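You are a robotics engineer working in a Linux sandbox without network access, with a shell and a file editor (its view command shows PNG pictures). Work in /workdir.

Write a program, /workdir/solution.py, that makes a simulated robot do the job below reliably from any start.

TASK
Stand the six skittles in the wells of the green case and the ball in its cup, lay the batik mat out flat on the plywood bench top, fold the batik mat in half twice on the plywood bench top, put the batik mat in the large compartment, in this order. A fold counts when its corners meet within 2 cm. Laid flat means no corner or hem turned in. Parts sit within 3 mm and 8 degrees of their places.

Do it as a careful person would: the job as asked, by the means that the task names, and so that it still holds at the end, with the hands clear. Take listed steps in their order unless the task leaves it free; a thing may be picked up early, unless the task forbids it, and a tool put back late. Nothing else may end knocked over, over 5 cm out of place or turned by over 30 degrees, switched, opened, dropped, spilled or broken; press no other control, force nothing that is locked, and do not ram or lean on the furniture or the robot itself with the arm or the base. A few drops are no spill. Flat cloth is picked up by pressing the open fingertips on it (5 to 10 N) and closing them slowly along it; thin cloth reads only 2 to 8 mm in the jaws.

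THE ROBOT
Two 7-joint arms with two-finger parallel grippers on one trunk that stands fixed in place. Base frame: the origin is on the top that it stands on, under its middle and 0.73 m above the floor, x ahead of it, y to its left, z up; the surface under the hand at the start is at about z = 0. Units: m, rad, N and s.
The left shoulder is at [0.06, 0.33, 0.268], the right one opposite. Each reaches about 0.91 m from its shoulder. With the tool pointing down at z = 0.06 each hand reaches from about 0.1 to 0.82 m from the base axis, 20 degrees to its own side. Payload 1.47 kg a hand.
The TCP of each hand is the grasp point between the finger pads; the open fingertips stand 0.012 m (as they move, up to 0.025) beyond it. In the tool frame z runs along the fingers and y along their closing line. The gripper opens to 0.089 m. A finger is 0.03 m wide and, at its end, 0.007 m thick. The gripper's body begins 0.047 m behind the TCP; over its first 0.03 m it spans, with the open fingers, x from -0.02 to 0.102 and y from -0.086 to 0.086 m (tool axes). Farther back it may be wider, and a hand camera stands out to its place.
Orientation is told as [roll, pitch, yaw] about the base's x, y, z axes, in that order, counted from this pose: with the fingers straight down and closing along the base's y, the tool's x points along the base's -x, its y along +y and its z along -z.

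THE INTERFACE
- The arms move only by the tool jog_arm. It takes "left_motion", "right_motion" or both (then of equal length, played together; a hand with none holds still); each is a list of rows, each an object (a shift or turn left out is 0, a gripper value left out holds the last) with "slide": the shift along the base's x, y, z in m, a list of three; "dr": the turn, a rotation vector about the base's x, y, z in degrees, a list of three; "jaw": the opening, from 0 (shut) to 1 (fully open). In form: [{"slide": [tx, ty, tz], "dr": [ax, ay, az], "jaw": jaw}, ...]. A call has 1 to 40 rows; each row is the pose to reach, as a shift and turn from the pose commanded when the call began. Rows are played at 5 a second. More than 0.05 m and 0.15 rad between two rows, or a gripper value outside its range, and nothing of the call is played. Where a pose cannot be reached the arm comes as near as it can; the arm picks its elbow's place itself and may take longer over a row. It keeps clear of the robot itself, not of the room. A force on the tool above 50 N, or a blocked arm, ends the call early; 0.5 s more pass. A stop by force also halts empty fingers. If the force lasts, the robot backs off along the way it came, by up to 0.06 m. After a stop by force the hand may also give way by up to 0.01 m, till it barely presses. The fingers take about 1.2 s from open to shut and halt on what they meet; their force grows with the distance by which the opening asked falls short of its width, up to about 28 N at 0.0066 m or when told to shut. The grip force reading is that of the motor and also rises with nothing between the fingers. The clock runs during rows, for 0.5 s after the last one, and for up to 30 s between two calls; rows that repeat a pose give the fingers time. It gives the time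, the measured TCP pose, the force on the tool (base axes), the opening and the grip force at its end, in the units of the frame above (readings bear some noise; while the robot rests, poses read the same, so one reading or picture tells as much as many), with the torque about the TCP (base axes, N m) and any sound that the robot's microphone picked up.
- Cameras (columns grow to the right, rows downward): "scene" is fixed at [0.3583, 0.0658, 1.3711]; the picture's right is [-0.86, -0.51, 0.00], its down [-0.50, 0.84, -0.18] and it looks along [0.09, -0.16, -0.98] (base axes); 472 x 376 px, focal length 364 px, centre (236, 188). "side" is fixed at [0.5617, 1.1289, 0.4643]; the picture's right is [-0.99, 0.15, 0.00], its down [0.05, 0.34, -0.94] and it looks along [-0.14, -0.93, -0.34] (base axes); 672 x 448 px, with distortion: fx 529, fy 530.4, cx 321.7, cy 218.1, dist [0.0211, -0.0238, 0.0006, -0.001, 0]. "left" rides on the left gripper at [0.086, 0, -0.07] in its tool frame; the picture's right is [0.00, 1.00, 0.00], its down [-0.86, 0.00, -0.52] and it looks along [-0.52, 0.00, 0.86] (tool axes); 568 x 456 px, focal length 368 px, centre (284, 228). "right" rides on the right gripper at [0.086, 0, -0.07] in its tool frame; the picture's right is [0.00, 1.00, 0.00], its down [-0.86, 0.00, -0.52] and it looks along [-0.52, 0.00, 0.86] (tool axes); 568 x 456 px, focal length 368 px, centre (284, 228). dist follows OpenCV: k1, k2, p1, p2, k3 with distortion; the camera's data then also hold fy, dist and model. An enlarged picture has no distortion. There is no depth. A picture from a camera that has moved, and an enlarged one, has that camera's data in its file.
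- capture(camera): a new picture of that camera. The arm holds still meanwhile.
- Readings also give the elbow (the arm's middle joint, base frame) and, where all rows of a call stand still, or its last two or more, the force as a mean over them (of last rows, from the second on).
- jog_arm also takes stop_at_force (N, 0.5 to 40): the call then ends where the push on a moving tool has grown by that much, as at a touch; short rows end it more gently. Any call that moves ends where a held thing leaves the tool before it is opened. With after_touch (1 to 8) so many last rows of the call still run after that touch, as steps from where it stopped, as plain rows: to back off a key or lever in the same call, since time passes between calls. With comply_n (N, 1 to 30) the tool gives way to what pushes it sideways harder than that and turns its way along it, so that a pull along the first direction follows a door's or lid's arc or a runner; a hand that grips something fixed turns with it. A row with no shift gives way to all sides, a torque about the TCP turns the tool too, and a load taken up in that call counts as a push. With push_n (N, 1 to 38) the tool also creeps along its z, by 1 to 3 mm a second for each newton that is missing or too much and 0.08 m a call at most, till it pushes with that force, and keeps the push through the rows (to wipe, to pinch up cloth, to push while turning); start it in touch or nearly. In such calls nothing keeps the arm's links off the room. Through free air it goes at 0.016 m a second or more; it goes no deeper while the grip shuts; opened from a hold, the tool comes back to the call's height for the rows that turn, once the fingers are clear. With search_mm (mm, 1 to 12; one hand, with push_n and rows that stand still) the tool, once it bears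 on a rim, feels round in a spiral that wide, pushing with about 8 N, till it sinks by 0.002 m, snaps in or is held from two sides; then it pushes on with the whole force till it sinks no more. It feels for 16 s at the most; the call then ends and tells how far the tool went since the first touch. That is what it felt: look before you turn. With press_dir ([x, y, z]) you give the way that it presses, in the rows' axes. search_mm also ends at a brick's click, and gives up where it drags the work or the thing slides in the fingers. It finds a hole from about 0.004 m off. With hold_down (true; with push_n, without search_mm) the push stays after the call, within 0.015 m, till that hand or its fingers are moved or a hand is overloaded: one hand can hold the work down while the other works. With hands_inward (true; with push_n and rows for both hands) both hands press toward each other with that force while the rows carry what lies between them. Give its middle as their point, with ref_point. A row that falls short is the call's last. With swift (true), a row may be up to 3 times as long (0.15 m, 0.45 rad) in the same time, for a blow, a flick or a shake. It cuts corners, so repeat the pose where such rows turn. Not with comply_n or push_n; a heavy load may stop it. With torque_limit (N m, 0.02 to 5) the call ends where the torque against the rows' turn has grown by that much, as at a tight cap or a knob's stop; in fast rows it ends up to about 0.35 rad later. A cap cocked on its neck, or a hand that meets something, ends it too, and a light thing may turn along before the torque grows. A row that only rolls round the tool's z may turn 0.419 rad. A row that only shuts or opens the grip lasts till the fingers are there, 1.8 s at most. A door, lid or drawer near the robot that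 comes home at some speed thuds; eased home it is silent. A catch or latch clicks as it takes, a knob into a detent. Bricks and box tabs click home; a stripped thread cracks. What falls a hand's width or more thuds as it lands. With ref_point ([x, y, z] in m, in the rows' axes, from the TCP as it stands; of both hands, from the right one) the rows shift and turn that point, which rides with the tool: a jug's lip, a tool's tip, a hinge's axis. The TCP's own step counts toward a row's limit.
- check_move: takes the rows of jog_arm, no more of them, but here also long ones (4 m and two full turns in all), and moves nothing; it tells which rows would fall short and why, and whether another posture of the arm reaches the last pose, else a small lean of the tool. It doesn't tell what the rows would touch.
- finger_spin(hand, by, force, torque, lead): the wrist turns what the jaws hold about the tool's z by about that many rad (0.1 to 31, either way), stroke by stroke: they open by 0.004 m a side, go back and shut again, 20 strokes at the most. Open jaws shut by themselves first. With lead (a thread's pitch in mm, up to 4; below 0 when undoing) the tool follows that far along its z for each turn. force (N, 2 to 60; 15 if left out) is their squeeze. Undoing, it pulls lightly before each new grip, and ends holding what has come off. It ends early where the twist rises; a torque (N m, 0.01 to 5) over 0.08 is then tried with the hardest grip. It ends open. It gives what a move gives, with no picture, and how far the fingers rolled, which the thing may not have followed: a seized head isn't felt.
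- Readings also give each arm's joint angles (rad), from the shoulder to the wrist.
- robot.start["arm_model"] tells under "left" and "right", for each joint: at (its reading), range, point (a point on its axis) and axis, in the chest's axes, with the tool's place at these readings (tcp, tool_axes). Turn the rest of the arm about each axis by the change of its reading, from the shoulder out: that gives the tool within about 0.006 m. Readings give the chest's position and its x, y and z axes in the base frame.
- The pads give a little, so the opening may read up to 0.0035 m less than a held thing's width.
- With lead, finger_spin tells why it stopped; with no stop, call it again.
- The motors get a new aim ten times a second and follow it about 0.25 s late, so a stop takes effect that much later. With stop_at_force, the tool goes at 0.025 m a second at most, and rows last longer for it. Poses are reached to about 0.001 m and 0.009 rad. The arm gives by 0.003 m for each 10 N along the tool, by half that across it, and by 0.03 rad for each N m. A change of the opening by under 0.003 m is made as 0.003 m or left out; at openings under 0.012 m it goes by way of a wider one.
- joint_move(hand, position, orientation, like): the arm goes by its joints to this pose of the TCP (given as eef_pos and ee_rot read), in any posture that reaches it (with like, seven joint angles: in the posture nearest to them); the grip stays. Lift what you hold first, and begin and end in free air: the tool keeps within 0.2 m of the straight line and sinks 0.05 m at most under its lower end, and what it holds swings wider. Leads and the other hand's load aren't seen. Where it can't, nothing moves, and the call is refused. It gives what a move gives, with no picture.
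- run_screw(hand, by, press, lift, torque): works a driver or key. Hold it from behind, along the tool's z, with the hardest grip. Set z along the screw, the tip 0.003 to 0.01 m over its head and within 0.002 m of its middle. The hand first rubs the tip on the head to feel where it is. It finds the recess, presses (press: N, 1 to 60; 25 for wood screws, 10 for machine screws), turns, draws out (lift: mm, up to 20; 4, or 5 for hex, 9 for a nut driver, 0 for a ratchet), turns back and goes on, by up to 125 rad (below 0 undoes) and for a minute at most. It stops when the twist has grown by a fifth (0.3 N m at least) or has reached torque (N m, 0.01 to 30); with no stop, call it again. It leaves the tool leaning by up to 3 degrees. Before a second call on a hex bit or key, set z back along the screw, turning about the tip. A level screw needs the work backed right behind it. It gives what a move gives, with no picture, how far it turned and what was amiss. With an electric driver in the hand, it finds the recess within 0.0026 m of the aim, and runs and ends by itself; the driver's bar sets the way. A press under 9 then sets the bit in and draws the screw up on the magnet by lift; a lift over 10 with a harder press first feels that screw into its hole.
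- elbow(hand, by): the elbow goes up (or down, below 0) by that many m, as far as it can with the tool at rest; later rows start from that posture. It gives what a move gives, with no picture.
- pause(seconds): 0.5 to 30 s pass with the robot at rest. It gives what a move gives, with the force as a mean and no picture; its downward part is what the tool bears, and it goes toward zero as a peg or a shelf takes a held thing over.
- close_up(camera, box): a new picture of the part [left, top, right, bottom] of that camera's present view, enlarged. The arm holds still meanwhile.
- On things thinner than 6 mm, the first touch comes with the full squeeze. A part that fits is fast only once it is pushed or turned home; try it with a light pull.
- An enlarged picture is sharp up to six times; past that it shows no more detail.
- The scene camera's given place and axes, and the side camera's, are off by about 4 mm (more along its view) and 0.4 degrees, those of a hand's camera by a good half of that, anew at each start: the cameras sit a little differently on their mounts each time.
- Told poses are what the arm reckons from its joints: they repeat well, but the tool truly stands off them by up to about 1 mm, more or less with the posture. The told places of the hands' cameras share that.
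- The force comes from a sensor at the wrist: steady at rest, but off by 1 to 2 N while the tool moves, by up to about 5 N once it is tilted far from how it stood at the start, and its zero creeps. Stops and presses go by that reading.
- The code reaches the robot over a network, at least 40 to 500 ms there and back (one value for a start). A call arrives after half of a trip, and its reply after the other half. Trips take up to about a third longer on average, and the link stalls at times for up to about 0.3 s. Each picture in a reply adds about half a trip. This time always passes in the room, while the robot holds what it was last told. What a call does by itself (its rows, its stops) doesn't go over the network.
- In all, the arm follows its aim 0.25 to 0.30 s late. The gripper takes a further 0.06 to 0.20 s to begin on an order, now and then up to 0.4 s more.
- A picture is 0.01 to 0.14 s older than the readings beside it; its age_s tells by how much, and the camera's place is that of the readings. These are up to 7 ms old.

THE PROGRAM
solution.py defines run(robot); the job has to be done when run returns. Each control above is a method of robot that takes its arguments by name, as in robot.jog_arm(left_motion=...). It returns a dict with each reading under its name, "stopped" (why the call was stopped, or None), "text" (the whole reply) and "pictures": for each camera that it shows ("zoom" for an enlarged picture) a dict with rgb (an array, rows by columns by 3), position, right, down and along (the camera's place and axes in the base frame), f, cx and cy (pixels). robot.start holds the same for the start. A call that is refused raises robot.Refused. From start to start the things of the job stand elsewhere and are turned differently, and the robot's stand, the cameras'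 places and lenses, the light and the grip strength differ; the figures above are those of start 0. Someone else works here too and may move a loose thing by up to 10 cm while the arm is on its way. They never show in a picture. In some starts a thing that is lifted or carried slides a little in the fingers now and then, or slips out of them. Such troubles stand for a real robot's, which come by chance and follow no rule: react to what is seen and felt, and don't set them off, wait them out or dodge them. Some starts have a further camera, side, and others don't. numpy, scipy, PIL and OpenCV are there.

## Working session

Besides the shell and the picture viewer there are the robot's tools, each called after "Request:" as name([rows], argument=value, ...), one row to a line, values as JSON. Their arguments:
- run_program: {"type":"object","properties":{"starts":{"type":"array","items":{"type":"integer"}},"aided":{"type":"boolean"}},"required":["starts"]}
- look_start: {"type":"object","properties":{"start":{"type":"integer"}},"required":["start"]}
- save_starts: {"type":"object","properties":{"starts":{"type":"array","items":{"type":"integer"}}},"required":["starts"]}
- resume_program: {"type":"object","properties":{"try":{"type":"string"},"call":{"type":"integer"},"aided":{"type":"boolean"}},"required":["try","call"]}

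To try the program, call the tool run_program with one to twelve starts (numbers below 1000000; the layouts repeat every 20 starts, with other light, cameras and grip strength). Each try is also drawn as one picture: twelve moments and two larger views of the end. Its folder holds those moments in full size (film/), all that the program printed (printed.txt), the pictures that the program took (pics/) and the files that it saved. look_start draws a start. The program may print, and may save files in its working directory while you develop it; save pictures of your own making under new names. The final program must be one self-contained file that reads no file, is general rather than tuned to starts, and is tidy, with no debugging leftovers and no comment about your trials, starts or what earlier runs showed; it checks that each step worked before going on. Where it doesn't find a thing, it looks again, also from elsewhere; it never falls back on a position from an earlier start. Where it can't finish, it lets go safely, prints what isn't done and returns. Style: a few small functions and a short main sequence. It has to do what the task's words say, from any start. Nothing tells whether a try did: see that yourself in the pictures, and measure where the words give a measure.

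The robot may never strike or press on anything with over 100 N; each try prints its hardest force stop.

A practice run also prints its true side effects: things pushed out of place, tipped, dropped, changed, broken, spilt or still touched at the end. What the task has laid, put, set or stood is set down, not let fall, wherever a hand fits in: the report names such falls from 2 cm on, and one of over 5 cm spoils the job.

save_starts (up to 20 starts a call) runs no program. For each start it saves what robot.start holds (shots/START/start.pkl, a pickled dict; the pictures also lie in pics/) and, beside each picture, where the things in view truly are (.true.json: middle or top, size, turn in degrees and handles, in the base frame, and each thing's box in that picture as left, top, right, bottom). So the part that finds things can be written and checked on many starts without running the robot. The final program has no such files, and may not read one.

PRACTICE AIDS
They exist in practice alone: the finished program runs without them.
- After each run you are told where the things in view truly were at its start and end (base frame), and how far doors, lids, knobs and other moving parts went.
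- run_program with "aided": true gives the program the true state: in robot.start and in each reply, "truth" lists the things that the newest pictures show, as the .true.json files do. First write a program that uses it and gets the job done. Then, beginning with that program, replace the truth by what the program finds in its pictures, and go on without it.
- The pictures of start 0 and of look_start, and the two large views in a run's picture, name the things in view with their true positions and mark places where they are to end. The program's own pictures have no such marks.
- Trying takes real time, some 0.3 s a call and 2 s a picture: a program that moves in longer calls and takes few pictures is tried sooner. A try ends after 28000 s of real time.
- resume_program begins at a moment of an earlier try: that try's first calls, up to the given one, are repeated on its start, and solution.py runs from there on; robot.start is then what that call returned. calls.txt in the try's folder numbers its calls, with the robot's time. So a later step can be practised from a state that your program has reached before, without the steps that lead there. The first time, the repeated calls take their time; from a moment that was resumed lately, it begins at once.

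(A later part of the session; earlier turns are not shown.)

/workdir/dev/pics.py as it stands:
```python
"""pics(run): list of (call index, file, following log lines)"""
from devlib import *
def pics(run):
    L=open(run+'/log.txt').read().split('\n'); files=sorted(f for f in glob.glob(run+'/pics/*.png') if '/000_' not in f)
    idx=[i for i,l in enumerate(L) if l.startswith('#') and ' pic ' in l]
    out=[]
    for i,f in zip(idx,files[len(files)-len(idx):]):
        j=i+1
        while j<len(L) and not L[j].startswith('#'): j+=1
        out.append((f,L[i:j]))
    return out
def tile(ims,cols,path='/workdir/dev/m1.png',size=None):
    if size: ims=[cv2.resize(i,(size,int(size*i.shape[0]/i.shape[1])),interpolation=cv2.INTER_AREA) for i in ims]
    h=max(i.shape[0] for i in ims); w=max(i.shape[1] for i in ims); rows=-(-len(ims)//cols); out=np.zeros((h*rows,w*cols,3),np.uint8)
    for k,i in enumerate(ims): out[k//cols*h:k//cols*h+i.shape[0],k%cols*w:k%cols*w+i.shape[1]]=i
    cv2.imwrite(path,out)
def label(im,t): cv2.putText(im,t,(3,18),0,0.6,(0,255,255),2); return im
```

Request:
run_program(starts=[140,141,142,143,144,145,146,147,148,149,150,151], aided=true)

```text
start 140: the program ran to its end; ended at 303 s after 162 calls; force stops 0; side effects: none; picture: runs/083_start140/film.png
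truly, at the start (base frame, m): green game case middle [0.752, 0.179, 0.012], turned 23.0 degrees; red ball middle [0.829, 0.265, 0.02], turned 23.0 degrees; wooden skittle middle [0.667, 0.149, 0.041], turned 23.0 degrees; wooden skittle middle [0.727, 0.179, 0.041], turned 23.0 degrees; wooden skittle middle [0.792, 0.201, 0.041], turned 23.0 degrees; wooden skittle middle [0.637, 0.233, 0.041], turned 23.0 degrees; wooden skittle middle [0.701, 0.255, 0.041], turned 23.0 degrees; wooden skittle middle [0.762, 0.286, 0.041], turned 23.0 degrees; batik mat middle [0.32, 0.182, 0.023], its own corners [[0.356, 0.086, 0.001], [0.202, 0.17, 0.005], [0.238, 0.152, 0.013], [0.426, 0.184, 0.001]], 24% lying open; plywood bench top top [0.546, -0.058, 0.0], turned -180.0 degrees; large compartment top [0.733, 0.223, 0.004], turned 23.0 degrees
truly, at the end (base frame, m): green game case middle [0.752, 0.179, 0.012], turned 23.0 degrees; red ball middle [0.829, 0.265, 0.02], turned 23.0 degrees; wooden skittle middle [0.667, 0.149, 0.041], turned 23.0 degrees; wooden skittle middle [0.727, 0.179, 0.041], turned 23.0 degrees; wooden skittle middle [0.792, 0.201, 0.041], turned 23.0 degrees; wooden skittle middle [0.637, 0.233, 0.041], turned 23.0 degrees; wooden skittle middle [0.701, 0.255, 0.041], turned 23.0 degrees; wooden skittle middle [0.762, 0.286, 0.041], turned 23.0 degrees; batik mat middle [0.443, -0.05, 0.002], its own corners [[0.417, 0.168, 0.001], [0.592, -0.21, 0.002], [0.589, -0.209, 0.001], [0.408, 0.166, 0.001]], 51% lying open; plywood bench top top [0.546, -0.058, 0.0], turned -180.0 degrees; large compartment top [0.733, 0.223, 0.004], turned 23.0 degrees
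p0.34 S!83@57  L1:0.29>0.40 S!168@114  R <a move ended early (it fell short)> S!167@130  R <a move ended early (it fell short)> S!167@146  H S!202@209  L1:0.31>0.33 S9@260 near1/1far1/1 F9/9

start 141: the program ran to its end; ended at 205 s after 108 calls; force stops 0; side effects: none; picture: runs/083_start141/film.png
truly, at the start (base frame, m): green game case middle [0.67, 0.118, 0.012], turned -121.0 degrees; red ball middle [0.659, 0.002, 0.02], turned -121.0 degrees; wooden skittle middle [0.721, 0.193, 0.041], turned -121.0 degrees; wooden skittle middle [0.69, 0.132, 0.041], turned -121.0 degrees; wooden skittle middle [0.651, 0.076, 0.041], turned -121.0 degrees; wooden skittle middle [0.795, 0.142, 0.041], turned -121.0 degrees; wooden skittle middle [0.756, 0.086, 0.041], turned -121.0 degrees; wooden skittle middle [0.725, 0.025, 0.041], turned -121.0 degrees; batik mat middle [0.402, 0.193, 0.02], its own corners [[0.424, 0.097, 0.001], [0.299, 0.166, 0.007], [0.273, 0.288, 0.001], [0.489, 0.212, 0.003]], 28% lying open; plywood bench top top [0.546, -0.058, 0.0], turned -180.0 degrees; large compartment top [0.712, 0.093, 0.004], turned -121.0 degrees
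truly, at the end (base frame, m): green game case middle [0.67, 0.118, 0.012], turned -121.0 degrees; red ball middle [0.659, 0.002, 0.02], turned -121.0 degrees; wooden skittle middle [0.721, 0.193, 0.041], turned -121.0 degrees; wooden skittle middle [0.69, 0.132, 0.041], turned -121.0 degrees; wooden skittle middle [0.651, 0.076, 0.041], turned -121.0 degrees; wooden skittle middle [0.795, 0.142, 0.041], turned -121.0 degrees; wooden skittle middle [0.756, 0.086, 0.041], turned -121.0 degrees; wooden skittle middle [0.725, 0.025, 0.041], turned -121.0 degrees; batik mat middle [0.381, -0.117, 0.003], its own corners [[0.529, -0.28, 0.001], [0.353, 0.1, 0.001], [0.356, 0.102, 0.001], [0.529, -0.271, 0.013]], 51% lying open; plywood bench top top [0.546, -0.058, 0.0], turned -180.0 degrees; large compartment top [0.712, 0.093, 0.004], turned -121.0 degrees
p0.27 S!61@50  L1:0.24>0.28 S!36@104  L-1:0.28>0.31 S3@159 near1/1far11/1 F15/9

start 142: the program ran to its end; ended at 221 s after 103 calls; force stops 0; side effects: none; picture: runs/083_start142/film.png
truly, at the start (base frame, m): green game case middle [0.739, 0.164, 0.012], turned 15.0 degrees; red ball middle [0.828, 0.239, 0.02], turned 15.0 degrees; wooden skittle middle [0.651, 0.146, 0.041], turned 15.0 degrees; wooden skittle middle [0.715, 0.168, 0.041], turned 15.0 degrees; wooden skittle middle [0.782, 0.18, 0.041], turned 15.0 degrees; wooden skittle middle [0.633, 0.235, 0.041], turned 15.0 degrees; wooden skittle middle [0.7, 0.247, 0.041], turned 15.0 degrees; wooden skittle middle [0.764, 0.269, 0.041], turned 15.0 degrees; batik mat middle [0.324, 0.147, 0.021], its own corners [[0.401, 0.094, 0.001], [0.233, 0.108, 0.004], [0.307, 0.097, 0.045], [0.437, 0.228, 0.001]], 24%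 lying open; plywood bench top top [0.546, -0.058, 0.0], turned -180.0 degrees; large compartment top [0.727, 0.211, 0.004], turned 15.0 degrees
truly, at the end (base frame, m): green game case middle [0.739, 0.164, 0.012], turned 15.0 degrees; red ball middle [0.828, 0.239, 0.02], turned 15.0 degrees; wooden skittle middle [0.651, 0.146, 0.041], turned 15.0 degrees; wooden skittle middle [0.715, 0.168, 0.041], turned 15.0 degrees; wooden skittle middle [0.782, 0.18, 0.041], turned 15.0 degrees; wooden skittle middle [0.633, 0.235, 0.041], turned 15.0 degrees; wooden skittle middle [0.7, 0.247, 0.041], turned 15.0 degrees; wooden skittle middle [0.764, 0.269, 0.041], turned 15.0 degrees; batik mat middle [0.432, -0.069, 0.002], its own corners [[0.404, 0.149, 0.007], [0.581, -0.226, 0.001], [0.573, -0.23, 0.001], [0.397, 0.132, 0.01]], 51% lying open; plywood bench top top [0.546, -0.058, 0.0], turned -180.0 degrees; large compartment top [0.727, 0.211, 0.004], turned 15.0 degrees
p0.39 S!70@65  L-1:0.29>0.32 S!70@119  L1:0.31>0.32 S12@177 near1/1far1/1 F19/18

start 143: the program ran to its end; ended at 331 s after 177 calls; force stops 0; side effects: game mat is still touched; picture: runs/083_start143/film.png
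truly, at the start (base frame, m): green game case middle [0.736, 0.163, 0.012], turned 97.0 degrees; red ball middle [0.673, 0.261, 0.02], turned 97.0 degrees; wooden skittle middle [0.743, 0.073, 0.041], turned 97.0 degrees; wooden skittle middle [0.729, 0.14, 0.041], turned 97.0 degrees; wooden skittle middle [0.725, 0.208, 0.041], turned 97.0 degrees; wooden skittle middle [0.653, 0.066, 0.041], turned 97.0 degrees; wooden skittle middle [0.649, 0.134, 0.041], turned 97.0 degrees; wooden skittle middle [0.635, 0.201, 0.041], turned 97.0 degrees; batik mat middle [0.325, 0.119, 0.024], its own corners [[0.391, 0.056, 0.001], [0.235, 0.086, 0.001], [0.296, 0.063, 0.032], [0.433, 0.177, 0.001]], 22% lying open; plywood bench top top [0.546, -0.058, 0.0], turned -180.0 degrees; large compartment top [0.688, 0.157, 0.004], turned 97.0 degrees
truly, at the end (base frame, m): green game case middle [0.736, 0.163, 0.012], turned 97.0 degrees; red ball middle [0.673, 0.261, 0.02], turned 97.0 degrees; wooden skittle middle [0.743, 0.073, 0.041], turned 97.0 degrees; wooden skittle middle [0.729, 0.14, 0.041], turned 97.0 degrees; wooden skittle middle [0.725, 0.208, 0.041], turned 97.0 degrees; wooden skittle middle [0.653, 0.066, 0.041], turned 97.0 degrees; wooden skittle middle [0.649, 0.134, 0.041], turned 97.0 degrees; wooden skittle middle [0.635, 0.201, 0.041], turned 97.0 degrees; batik mat middle [0.412, -0.085, 0.155], its own corners [[0.329, 0.108, 0.277], [0.484, -0.26, 0.302], [0.494, -0.275, 0.009], [0.34, 0.103, 0.015]], 8% lying open; plywood bench top top [0.546, -0.058, 0.0], turned -180.0 degrees; large compartment top [0.688, 0.157, 0.004], turned 97.0 degrees
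p0.34 S!54@52  p0.39 S!90@98  L-1:0.30>0.35 S!132@148  L1:0.30>0.33 S!22@199  L1:0.32>0.32 S!28@251  L-1:0.30>0.31 S!25@302  L1:0.32>0.32 KeyError('dev time limit')

start 144: the program ran to its end; ended at 355 s after 176 calls; force stops 0; side effects: none; picture: runs/083_start144/film.png
truly, at the start (base frame, m): green game case middle [0.697, 0.163, 0.012], turned 106.0 degrees; red ball middle [0.62, 0.25, 0.02], turned 106.0 degrees; wooden skittle middle [0.717, 0.075, 0.041], turned 106.0 degrees; wooden skittle middle [0.694, 0.139, 0.041], turned 106.0 degrees; wooden skittle middle [0.679, 0.206, 0.041], turned 106.0 degrees; wooden skittle middle [0.63, 0.055, 0.041], turned 106.0 degrees; wooden skittle middle [0.615, 0.121, 0.041], turned 106.0 degrees; wooden skittle middle [0.592, 0.185, 0.041], turned 106.0 degrees; batik mat middle [0.346, 0.2, 0.026], its own corners [[0.374, 0.107, 0.001], [0.243, 0.173, 0.016], [0.29, 0.169, 0.051], [0.44, 0.221, 0.001]], 21% lying open; plywood bench top top [0.546, -0.058, 0.0], turned -180.0 degrees; large compartment top [0.65, 0.149, 0.004], turned 106.0 degrees
truly, at the end (base frame, m): green game case middle [0.697, 0.163, 0.012], turned 106.0 degrees; red ball middle [0.62, 0.25, 0.02], turned 106.0 degrees; wooden skittle middle [0.717, 0.075, 0.041], turned 106.0 degrees; wooden skittle middle [0.694, 0.139, 0.041], turned 106.0 degrees; wooden skittle middle [0.679, 0.206, 0.041], turned 106.0 degrees; wooden skittle middle [0.63, 0.055, 0.041], turned 106.0 degrees; wooden skittle middle [0.615, 0.121, 0.041], turned 106.0 degrees; wooden skittle middle [0.592, 0.185, 0.041], turned 106.0 degrees; batik mat middle [0.311, -0.13, 0.007], its own corners [[0.193, 0.06, 0.006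], [0.5, -0.173, 0.001], [0.402, -0.333, 0.016], [0.348, -0.012, 0.001]], 52% lying open; plywood bench top top [0.546, -0.058, 0.0], turned -180.0 degrees; large compartment top [0.65, 0.149, 0.004], turned 106.0 degrees
H S!89@76  L1:0.33>0.33 S!53@135  s1:0.22>0.23 S!66@207  L-1:0.28>0.26 S!97@272  H S!107@354  KeyError('dev time limit')

start 145: the program ran to its end; ended at 200 s after 85 calls; force stops 0; side effects: none; picture: runs/083_start145/film.png
truly, at the start (base frame, m): green game case middle [0.713, 0.185, 0.012], turned -62.0 degrees; red ball middle [0.806, 0.116, 0.02], turned -62.0 degrees; wooden skittle middle [0.675, 0.267, 0.041], turned -62.0 degrees; wooden skittle middle [0.712, 0.209, 0.041], turned -62.0 degrees; wooden skittle middle [0.739, 0.147, 0.041], turned -62.0 degrees; wooden skittle middle [0.757, 0.305, 0.041], turned -62.0 degrees; wooden skittle middle [0.785, 0.242, 0.041], turned -62.0 degrees; wooden skittle middle [0.821, 0.185, 0.041], turned -62.0 degrees; batik mat middle [0.378, 0.125, 0.019], its own corners [[0.401, 0.021, 0.001], [0.266, 0.122, 0.002], [0.347, 0.109, 0.033], [0.472, 0.089, 0.001]], 27% lying open; plywood bench top top [0.546, -0.058, 0.0], turned -180.0 degrees; large compartment top [0.756, 0.208, 0.004], turned -62.0 degrees
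truly, at the end (base frame, m): green game case middle [0.713, 0.185, 0.012], turned -62.0 degrees; red ball middle [0.806, 0.116, 0.02], turned -62.0 degrees; wooden skittle middle [0.675, 0.267, 0.041], turned -62.0 degrees; wooden skittle middle [0.712, 0.209, 0.041], turned -62.0 degrees; wooden skittle middle [0.739, 0.147, 0.041], turned -62.0 degrees; wooden skittle middle [0.757, 0.305, 0.041], turned -62.0 degrees; wooden skittle middle [0.785, 0.242, 0.041], turned -62.0 degrees; wooden skittle middle [0.821, 0.185, 0.041], turned -62.0 degrees; batik mat middle [0.424, -0.07, 0.003], its own corners [[0.399, 0.144, 0.016], [0.572, -0.229, 0.001], [0.569, -0.234, 0.002], [0.384, 0.13, 0.01]], 51% lying open; plywood bench top top [0.546, -0.058, 0.0], turned -180.0 degrees; large compartment top [0.756, 0.208, 0.004], turned -62.0 degrees
p0.36 S!113@84  L-1:0.28>0.31 S6@145 near3/1far1/1 F21/21

start 146: the program ran to its end; ended at 252 s after 132 calls; force stops 0; side effects: none; picture: runs/083_start146/film.png
truly, at the start (base frame, m): green game case middle [0.662, 0.142, 0.012], turned 123.0 degrees; red ball middle [0.563, 0.203, 0.02], turned 123.0 degrees; wooden skittle middle [0.707, 0.064, 0.041], turned 123.0 degrees; wooden skittle middle [0.666, 0.118, 0.041], turned 123.0 degrees; wooden skittle middle [0.633, 0.178, 0.041], turned 123.0 degrees; wooden skittle middle [0.628, 0.019, 0.041], turned 123.0 degrees; wooden skittle middle [0.596, 0.079, 0.041], turned 123.0 degrees; wooden skittle middle [0.555, 0.134, 0.041], turned 123.0 degrees; batik mat middle [0.382, 0.223, 0.024], its own corners [[0.395, 0.164, 0.001], [0.288, 0.248, 0.009], [0.334, 0.202, 0.045], [0.497, 0.197, 0.003]], 24% lying open; plywood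 bench top top [0.546, -0.058, 0.0], turned -180.0 degrees; large compartment top [0.621, 0.116, 0.004], turned 123.0 degrees
truly, at the end (base frame, m): green game case middle [0.662, 0.142, 0.012], turned 123.0 degrees; red ball middle [0.563, 0.203, 0.02], turned 123.0 degrees; wooden skittle middle [0.707, 0.064, 0.041], turned 123.0 degrees; wooden skittle middle [0.666, 0.118, 0.041], turned 123.0 degrees; wooden skittle middle [0.633, 0.178, 0.041], turned 123.0 degrees; wooden skittle middle [0.628, 0.019, 0.041], turned 123.0 degrees; wooden skittle middle [0.596, 0.079, 0.041], turned 123.0 degrees; wooden skittle middle [0.555, 0.134, 0.041], turned 123.0 degrees; batik mat middle [0.391, -0.096, 0.003], its own corners [[0.365, 0.118, 0.013], [0.54, -0.254, 0.003], [0.54, -0.256, 0.002], [0.357, 0.118, 0.003]], 51% lying open; plywood bench top top [0.546, -0.058, 0.0], turned -180.0 degrees; large compartment top [0.621, 0.116, 0.004], turned 123.0 degrees
p0.24 S!32@54  p0.39 S!99@101  L1:0.30>0.32 S!141@156  L-1:0.27>0.29 S9@209 near1/1far1/9 F13/8

start 147: the program ran to its end; ended at 255 s after 134 calls; force stops 0; side effects: none; picture: runs/083_start147/film.png
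truly, at the start (base frame, m): green game case middle [0.729, 0.181, 0.012], turned 165.0 degrees; red ball middle [0.615, 0.159, 0.02], turned 165.0 degrees; wooden skittle middle [0.815, 0.154, 0.041], turned 165.0 degrees; wooden skittle middle [0.748, 0.166, 0.041], turned 165.0 degrees; wooden skittle middle [0.683, 0.188, 0.041], turned 165.0 degrees; wooden skittle middle [0.788, 0.068, 0.041], turned 165.0 degrees; wooden skittle middle [0.723, 0.09, 0.041], turned 165.0 degrees; wooden skittle middle [0.656, 0.102, 0.041], turned 165.0 degrees; batik mat middle [0.335, 0.125, 0.023], its own corners [[0.357, 0.07, 0.001], [0.234, 0.123, 0.002], [0.301, 0.097, 0.042], [0.459, 0.107, 0.003]], 22% lying open; plywood bench top top [0.546, -0.058, 0.0], turned -180.0 degrees; large compartment top [0.717, 0.134, 0.004], turned 165.0 degrees
truly, at the end (base frame, m): green game case middle [0.729, 0.181, 0.012], turned 165.0 degrees; red ball middle [0.615, 0.159, 0.02], turned 165.0 degrees; wooden skittle middle [0.815, 0.154, 0.041], turned 165.0 degrees; wooden skittle middle [0.748, 0.166, 0.041], turned 165.0 degrees; wooden skittle middle [0.683, 0.188, 0.041], turned 165.0 degrees; wooden skittle middle [0.788, 0.068, 0.041], turned 165.0 degrees; wooden skittle middle [0.723, 0.09, 0.041], turned 165.0 degrees; wooden skittle middle [0.656, 0.102, 0.041], turned 165.0 degrees; batik mat middle [0.414, -0.08, 0.003], its own corners [[0.558, -0.243, 0.001], [0.385, 0.136, 0.004], [0.39, 0.132, 0.006], [0.555, -0.24, 0.015]], 50% lying open; plywood bench top top [0.546, -0.058, 0.0], turned -180.0 degrees; large compartment top [0.717, 0.134, 0.004], turned 165.0 degrees
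p0.27 S!53@54  p0.37 S!100@115  L1:0.31>0.36 S!54@164  L-1:0.31>0.32 S9@213 near4/1far13/1 F15/6

start 148: the program ran to its end; ended at 269 s after 128 calls; force stops 0; side effects: none; picture: runs/083_start148/film.png
truly, at the start (base frame, m): green game case middle [0.733, 0.167, 0.012], turned 45.0 degrees; red ball middle [0.772, 0.276, 0.02], turned 45.0 degrees; wooden skittle middle [0.666, 0.107, 0.041], turned 45.0 degrees; wooden skittle middle [0.71, 0.159, 0.041], turned 45.0 degrees; wooden skittle middle [0.762, 0.203, 0.041], turned 45.0 degrees; wooden skittle middle [0.606, 0.175, 0.041], turned 45.0 degrees; wooden skittle middle [0.658, 0.219, 0.041], turned 45.0 degrees; wooden skittle middle [0.702, 0.27, 0.041], turned 45.0 degrees; batik mat middle [0.406, 0.116, 0.022], its own corners [[0.473, 0.056, 0.001], [0.313, 0.05, 0.022], [0.36, 0.042, 0.047], [0.457, 0.19, 0.001]], 21% lying open; plywood bench top top [0.546, -0.058, 0.0], turned -180.0 degrees; large compartment top [0.699, 0.201, 0.004], turned 45.0 degrees
truly, at the end (base frame, m): green game case middle [0.733, 0.167, 0.012], turned 45.0 degrees; red ball middle [0.772, 0.276, 0.02], turned 45.0 degrees; wooden skittle middle [0.666, 0.107, 0.041], turned 45.0 degrees; wooden skittle middle [0.71, 0.159, 0.041], turned 45.0 degrees; wooden skittle middle [0.762, 0.203, 0.041], turned 45.0 degrees; wooden skittle middle [0.606, 0.175, 0.041], turned 45.0 degrees; wooden skittle middle [0.658, 0.219, 0.041], turned 45.0 degrees; wooden skittle middle [0.702, 0.27, 0.041], turned 45.0 degrees; batik mat middle [0.412, -0.078, 0.003], its own corners [[0.389, 0.136, 0.004], [0.548, -0.214, 0.021], [0.56, -0.242, 0.002], [0.384, 0.138, 0.001]], 50%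 lying open; plywood bench top top [0.546, -0.058, 0.0], turned -180.0 degrees; large compartment top [0.699, 0.201, 0.004], turned 45.0 degrees
p0.21 S!52@65  p0.35 S!48@112  L1:0.30>0.36 S!48@170  L-1:0.32>0.32 S13@224 near1/1far20/2 F36/30

start 149: the program ran to its end; ended at 293 s after 166 calls; force stops 0; side effects: none; picture: runs/083_start149/film.png
truly, at the start (base frame, m): green game case middle [0.707, 0.209, 0.012], turned -177.0 degrees; red ball middle [0.605, 0.153, 0.02], turned -177.0 degrees; wooden skittle middle [0.797, 0.209, 0.041], turned -177.0 degrees; wooden skittle middle [0.729, 0.2, 0.041], turned -177.0 degrees; wooden skittle middle [0.661, 0.201, 0.041], turned -177.0 degrees; wooden skittle middle [0.797, 0.119, 0.041], turned -177.0 degrees; wooden skittle middle [0.729, 0.12, 0.041], turned -177.0 degrees; wooden skittle middle [0.661, 0.111, 0.041], turned -177.0 degrees; batik mat middle [0.361, 0.127, 0.021], its own corners [[0.419, 0.076, 0.002], [0.281, 0.091, 0.003], [0.323, 0.127, 0.052], [0.474, 0.169, 0.001]], 22% lying open; plywood bench top top [0.546, -0.058, 0.0], turned -180.0 degrees; large compartment top [0.709, 0.16, 0.004], turned -177.0 degrees
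truly, at the end (base frame, m): green game case middle [0.707, 0.209, 0.012], turned -177.0 degrees; red ball middle [0.605, 0.153, 0.02], turned -177.0 degrees; wooden skittle middle [0.797, 0.209, 0.041], turned -177.0 degrees; wooden skittle middle [0.729, 0.2, 0.041], turned -177.0 degrees; wooden skittle middle [0.661, 0.201, 0.041], turned -177.0 degrees; wooden skittle middle [0.797, 0.119, 0.041], turned -177.0 degrees; wooden skittle middle [0.729, 0.12, 0.041], turned -177.0 degrees; wooden skittle middle [0.661, 0.111, 0.041], turned -177.0 degrees; batik mat middle [0.412, -0.079, 0.003], its own corners [[0.385, 0.137, 0.006], [0.558, -0.236, 0.011], [0.558, -0.243, 0.005], [0.38, 0.135, 0.001]], 51% lying open; plywood bench top top [0.546, -0.058, 0.0], turned -180.0 degrees; large compartment top [0.709, 0.16, 0.004], turned -177.0 degrees
p0.26 S!53@50  p0.40 S!101@100  L1:0.25>0.29 S!55@151  s-1:0.20>0.21 S!8@200  L-1:0.32>0.31 S5@257 near1/1far8/7 F9/7

start 150: the program ran to its end; ended at 286 s after 151 calls; force stops 0; side effects: none; picture: runs/083_start150/film.png
truly, at the start (base frame, m): green game case middle [0.667, 0.127, 0.012], turned 172.0 degrees; red ball middle [0.556, 0.092, 0.02], turned 172.0 degrees; wooden skittle middle [0.755, 0.11, 0.041], turned 172.0 degrees; wooden skittle middle [0.687, 0.114, 0.041], turned 172.0 degrees; wooden skittle middle [0.621, 0.129, 0.041], turned 172.0 degrees; wooden skittle middle [0.738, 0.022, 0.041], turned 172.0 degrees; wooden skittle middle [0.672, 0.036, 0.041], turned 172.0 degrees; wooden skittle middle [0.604, 0.04, 0.041], turned 172.0 degrees; batik mat middle [0.438, 0.165, 0.021], its own corners [[0.494, 0.091, 0.001], [0.332, 0.145, 0.001], [0.384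, 0.111, 0.019], [0.538, 0.197, 0.001]], 22% lying open; plywood bench top top [0.546, -0.058, 0.0], turned -180.0 degrees; large compartment top [0.66, 0.079, 0.004], turned 172.0 degrees
truly, at the end (base frame, m): green game case middle [0.667, 0.127, 0.012], turned 172.0 degrees; red ball middle [0.556, 0.092, 0.02], turned 172.0 degrees; wooden skittle middle [0.755, 0.11, 0.041], turned 172.0 degrees; wooden skittle middle [0.687, 0.114, 0.041], turned 172.0 degrees; wooden skittle middle [0.621, 0.129, 0.041], turned 172.0 degrees; wooden skittle middle [0.738, 0.022, 0.041], turned 172.0 degrees; wooden skittle middle [0.672, 0.036, 0.041], turned 172.0 degrees; wooden skittle middle [0.604, 0.04, 0.041], turned 172.0 degrees; batik mat middle [0.382, -0.107, 0.002], its own corners [[0.359, 0.111, 0.002], [0.531, -0.265, 0.003], [0.531, -0.269, 0.003], [0.354, 0.11, 0.001]], 51% lying open; plywood bench top top [0.546, -0.058, 0.0], turned -180.0 degrees; large compartment top [0.66, 0.079, 0.004], turned 172.0 degrees
p0.33 S!94@64  L-1:0.24>0.26 S!31@128  L1:0.26>0.26 S!39@177  L-1:0.31>0.33 S4@237 near1/1far2/1 F5/5

start 151: the program ran to its end; ended at 287 s after 128 calls; force stops 0; side effects: none; picture: runs/083_start151/film.png
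truly, at the start (base frame, m): green game case middle [0.716, 0.14, 0.012], turned 112.0 degrees; red ball middle [0.63, 0.219, 0.02], turned 112.0 degrees; wooden skittle middle [0.745, 0.055, 0.041], turned 112.0 degrees; wooden skittle middle [0.715, 0.116, 0.041], turned 112.0 degrees; wooden skittle middle [0.694, 0.181, 0.041], turned 112.0 degrees; wooden skittle middle [0.659, 0.026, 0.041], turned 112.0 degrees; wooden skittle middle [0.639, 0.091, 0.041], turned 112.0 degrees; wooden skittle middle [0.609, 0.152, 0.041], turned 112.0 degrees; batik mat middle [0.421, 0.144, 0.022], its own corners [[0.475, 0.079, 0.001], [0.336, 0.08, 0.002], [0.38, 0.086, 0.047], [0.533, 0.174, 0.022]], 20% lying open; plywood bench top top [0.546, -0.058, 0.0], turned -180.0 degrees; large compartment top [0.671, 0.122, 0.004], turned 112.0 degrees
truly, at the end (base frame, m): green game case middle [0.716, 0.14, 0.012], turned 112.0 degrees; red ball middle [0.63, 0.219, 0.02], turned 112.0 degrees; wooden skittle middle [0.745, 0.055, 0.041], turned 112.0 degrees; wooden skittle middle [0.715, 0.116, 0.041], turned 112.0 degrees; wooden skittle middle [0.694, 0.181, 0.041], turned 112.0 degrees; wooden skittle middle [0.659, 0.026, 0.041], turned 112.0 degrees; wooden skittle middle [0.639, 0.091, 0.041], turned 112.0 degrees; wooden skittle middle [0.609, 0.152, 0.041], turned 112.0 degrees; batik mat middle [0.422, -0.079, 0.003], its own corners [[0.395, 0.141, 0.006], [0.566, -0.231, 0.017], [0.569, -0.244, 0.003], [0.392, 0.133, 0.001]], 50% lying open; plywood bench top top [0.546, -0.058, 0.0], turned -180.0 degrees; large compartment top [0.671, 0.122, 0.004], turned 112.0 degrees
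p0.22 S!25@64  p0.43 S!55@122  L1:0.35>0.40 S!114@176  s-1:0.20>0.19 S8@243 near6/1far13/5 F19/13
```

```bash
cd /workdir; cat dev/t47.py; python3 dev/t47.py 083; for s in 142 145 148 151 141 147; do echo $s; grep -E "^   (step|spread|middle)" runs/083_start$s/log.txt | tail -4 | cut -c1-260; done
```

```text
import sys,re; sys.path.insert(0,'/workdir/dev')
from pics import *
import devlib; devlib.__dict__['log']=lambda *a:None
ims=[]
def crop(f,l,tag):
    p=cam(f); m=[x for x in l if 'MAT' in x]; C=np.array(eval(re.search(r'\[\[.*?\]\]',m[0])[0])); v=MatView(p,C[:,:2].mean(0) if tag[0]=='S' else None or MatView(p,C[:,:2].mean(0)).middle)
    fr,h=v.rectangle(); fr=Frame(fr.origin,fr.ahead*np.sign(fr.ahead[0])); w=0.165 if tag[0]=='S' else 0.095
    a,b=np.meshgrid(np.arange(w,-w,-0.001),np.arange(0.225,-0.225,-0.001),indexing='ij')
    uv=project(p,np.c_[fr.origin+a.reshape(-1,1)*fr.ahead+b.reshape(-1,1)*fr.left,np.zeros(a.size)]).reshape(*a.shape,2).astype(np.float32)
    im=cv2.remap(p['rgb'][:,:,::-1].copy(),uv[...,0],uv[...,1],cv2.INTER_CUBIC)
    for k,c in enumerate(C):
        x,y=fr.local(c[:2]); q=(int((0.225-y)*1000),int((w-x)*1000)); cv2.circle(im,q,3,[(0,0,255),(0,255,0),(255,255,0),(255,0,255)][k],-1); cv2.putText(im,'%d'%(c[2]*1000),(q[0]+int(np.sign(y)*(25+20*(k%2)*(tag[0]!='S')))-8,q[1]+(18 if k<2 or tag[0]=='S' and x>0 else -8)),0,0.45,[(0,0,255),(0,255,0),(255,255,0),(255,0,255)][k],2)
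    return im,C
for run in sorted(glob.glob(f'/workdir/runs/{sys.argv[1]}_*')):
    prev=None
    for f,l in pics(run):
        s=[x for x in l if x.startswith('   step')]
        if not s: continue
        if s[0].startswith('   step1') and prev[1][-3:] and any(x.startswith('   step0') for x in prev[1]):
            a,_=crop(*prev,'S'); b,C=crop(f,l,'F'); g=sorted(gap(x,y) for x in C for y in C)[4::2][:2]
            ims.append(label(np.vstack([a,b]),'            %s %d %d'%(run[-3:],g[0]*1000,g[1]*1000)))
        prev=(f,l)
tile(ims,4)
142
   spread sides [291 408] area 1.002 flaws [ 7 12  4  1] 9 true [[148, 198, 1], [149, -202, 1], [-143, -206, 1], [-133, 185, 1]] gaps [281 292 392 401 480 498]
   middle 0.002000000000000012
   middle -0.003999999999999993
   step1 sides [144 413] area 0.503 flaws [3 3 7 4] 6 true [[67, 205, 7], [67, -210, 1], [58, -210, 1], [53, 192, 10]] gaps [  9  19 403 403 415 415]
145
   spread sides [287 406] area 0.982 flaws [2 6 2 3] 11 true [[138, 204, 1], [138, -207, 1], [-147, -203, 3], [-144, 198, 1]] gaps [283 286 401 411 494 497]
   middle -0.003999999999999993
   middle 0.004000000000000014
   step1 sides [145 409] area 0.497 flaws [1 1 9 5] 9 true [[65, 204, 16], [60, -207, 1], [55, -210, 2], [45, 198, 10]] gaps [  6  21 405 408 411 415]
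148
   spread sides [289 408] area 0.989 flaws [ 2  0 13  4] 13 true [[156, 201, 2], [146, -181, 20], [-137, -204, 1], [-139, 208, 1]] gaps [285 295 383 412 483 500]
   middle -0.00049999999999999
   middle 0.0035000000000000135
   step1 sides [142 412] area 0.495 flaws [0 1 8 4] 8 true [[79, 206, 4], [72, -179, 21], [71, -209, 2], [75, 209, 1]] gaps [  6  36 385 389 415 419]
151
   spread sides [287 407] area 0.987 flaws [3 6 8 1] 6 true [[134, 209, 5], [128, -197, 13], [-160, -206, 6], [-151, 205, 1]] gaps [285 289 406 411 489 510]
   middle 0.0010000000000000113
   middle 0.0015000000000000117
   step1 sides [145 414] area 0.510 flaws [0 0 8 5] 8 true [[58, 211, 6], [55, -198, 17], [52, -211, 3], [52, 205, 1]] gaps [ 10  19 404 410 416 423]
141
   spread sides [291 411] area 1.010 flaws [0 3 2 1] 4 true [[-142, -211, 1], [-138, 200, 1], [156, 202, 1], [152, -206, 11]] gaps [293 294 408 411 499 509]
   middle -0.002499999999999992
   middle 0.0035000000000000135
   step1 sides [143 416] area 0.503 flaws [1 2 4 2] 5 true [[71, -216, 1], [75, 203, 1], [78, 203, 1], [75, -208, 13]] gaps [  4  15 411 411 419 419]
147
   spread sides [286 406] area 0.978 flaws [2 1 7 9] 8 true [[-145, -204, 4], [-146, 204, 1], [145, 197, 1], [141, -205, 13]] gaps [286 292 402 408 495 499]
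   middle -0.002499999999999992
   middle 0.005500000000000015
   step1 sides [143 409] area 0.497 flaws [2 2 9 5] 8 true [[67, -209, 1], [69, 207, 4], [72, 202, 6], [65, -205, 15]] gaps [  7  15 407 411 413 417]Traceback (most recent call last):
  File "/workdir/dev/t47.py", line 19, in <module>
    if s[0].startswith('   step1') and prev[1][-3:] and any(x.startswith('   step0') for x in prev[1]):
                                       ~~~~^^^
TypeError: 'NoneType' object is not subscriptable
```

```bash
cd /workdir; sed -i "s/s=\[x for x in l if x.startswith('   step')\]/s=[x for x in l if x.startswith(('   step','   spread'))]/; s/any(x.startswith('   step0') for x in prev\[1\])/any(x.startswith(('   step0','   spread')) for x in prev[1])/" dev/t47.py; python3 dev/t47.py 083
```

```text
(no output)
```

View /workdir/dev/m1.png

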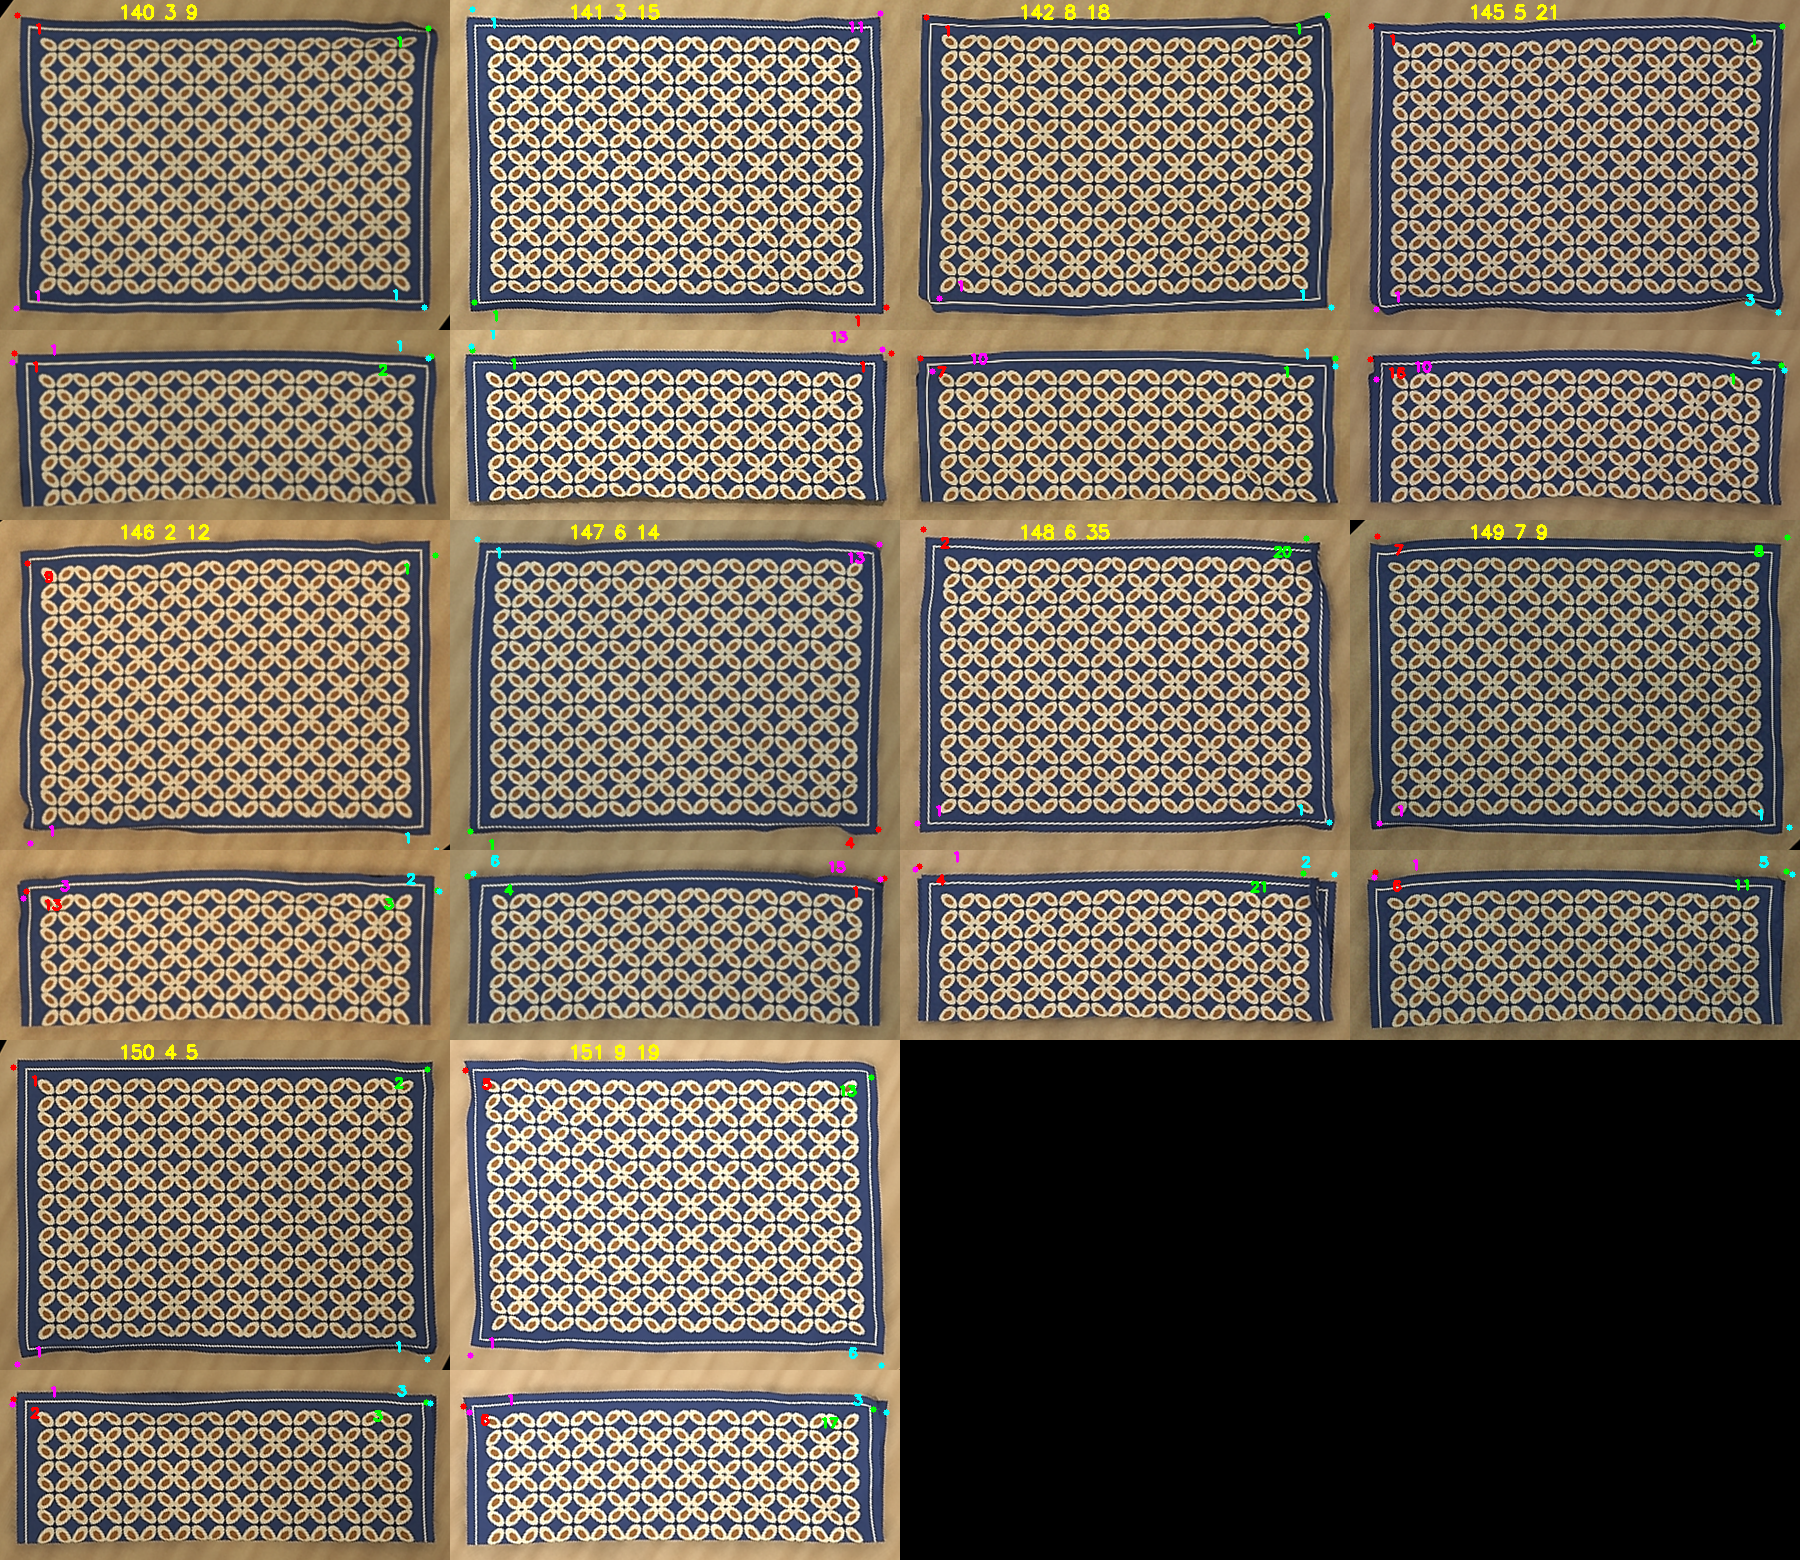

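```bash
cd /workdir; ONLY=1 python3 dev/t43.py 083 8 143 144 140; grep -n -B6 -A8 "refused" runs/083_start140/log.txt | cut -c1-250 | head -40; grep -i refus runs/083_start140/calls.txt | cut -c1-400
```

```text
89-   site [ 0.44 -0.05] 25.0 margin 0.05997899326766998
90-   site [0.38 0.  ] 5.0 margin 0.06
91-   site [ 0.39 -0.05] 5.0 margin 0.06
92-   best 0.561 1319
93-#61 t116.1 jog_a L [0.38 0.48 0.48] r[  0  63 180] F[0.3, -0.2, 0.2] o39.2 c0.04 s0.1 R [ 0.5  -0.35  0.64] r[   0   63 -180] F[0.0, -0.1, 0.0] o39.2 c0.06 s0.6
94-#62 t120.9 joint L [ 0.413 -0.162  0.19 ] r[  0   0 -94] F[0.2, -0.1, 0.1] o39.2 c0.18 s0.0
95:   refused right [0.431 0.157 0.19 ] [ 0.413 -0.162  0.19 ]
96-#64 t123.0 jog_a R [ 0.474 -0.162  0.474] r[  14   40 -143] F[-0.1, -0.2, 0.2] o39.2 c0.07 s0.8 right hand out of reach, approached as far as the arm can: row 7 (row 7: the arm would meet the other arm; short by 0.013 m and 0.035 rad)
97-Looking again a move ended early (it fell short)
98-#65 t127.8 joint L [0.38 0.48 0.48] r[  0  63 180] F[0.3, -0.4, 0.0] o39.2 c0.04 s0.1
99-#66 t129.7 joint R [ 0.5   -0.349  0.64 ] r[  0  63 180] F[0.4, 0.1, 0.0] o39.2 c0.05 s0.6
100-#67 pic {'camera': 'scene'}
101-#68 pic {'camera': 'scene', 'box': [165, 104, 354, 255]}
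102-    area 0.0824 whole True [([0.429, 0.205], -54, np.float32(1.0), True), ([0.4, -0.203], 40, np.float32(1.0), True), ([0.69, -0.213], 139, np.float32(1.0), True), ([0.521, 0.169], -140, np.float32(0.15), False)]
103-   MAT  [[0.566, 0.061, 0.001], [0.692, -0.211, 0.001], [0.397, -0.203, 0.001], [0.427, 0.209, 0.002]] open 0.7 top 0.03 {}
--
107-   site [ 0.44 -0.05] 25.0 margin 0.05997899326766998
108-   site [0.38 0.  ] 5.0 margin 0.06
109-   site [ 0.39 -0.05] 5.0 margin 0.06
110-   best 0.46 1448
111-#70 t132.7 jog_a L [0.38 0.48 0.48] r[   0   63 -180] F[0.3, -0.2, 0.1] o39.2 c0.04 s0.1 R [ 0.5  -0.35  0.64] r[  0  63 180] F[-0.1, 0.0, -0.1] o39.2 c0.05 s0.6
112-#71 t137.4 joint L [ 0.413 -0.16   0.19 ] r[  0   0 -95] F[0.1, 0.1, 0.3] o39.2 c0.19 s0.0
113:   refused right [0.431 0.159 0.19 ] [ 0.413 -0.16   0.19 ]
114-#73 t139.6 jog_a R [ 0.475 -0.162  0.474] r[  14   40 -143] F[0.1, 0.0, 0.1] o39.2 c0.07 s0.8 right hand out of reach, approached as far as the arm can: row 7 (row 7: the arm would meet the other arm; short by 0.014 m and 0.035 rad)
115-Looking again a move ended early (it fell short)
116-#74 t144.5 joint L [0.38  0.48  0.481] r[  0  63 180] F[0.2, -0.3, -0.1] o39.2 c0.04 s0.0
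117-#75 t145.6 joint R [ 0.499 -0.351  0.641] r[  0  63 180] F[-0.3, 0.1, 0.2] o39.2 c0.05 s0.6
118-#76 pic {'camera': 'scene'}
119-#77 pic {'camera': 'scene', 'box': [164, 104, 353, 255]}
120-    area 0.0825 whole True [([0.69, -0.212], 142, np.float32(1.0), True), ([0.429, 0.205], -54, np.float32(1.0), True), ([0.4, -0.203], 41, np.float32(1.0), True), ([0.522, 0.168], -143, np.float32(0.26), False)]
121-   MAT  [[0.566, 0.061, 0.001], [0.692, -0.211, 0.001], [0.397, -0.203, 0.001], [0.427, 0.209, 0.002]] open 0.7 top 0.03 {}
```

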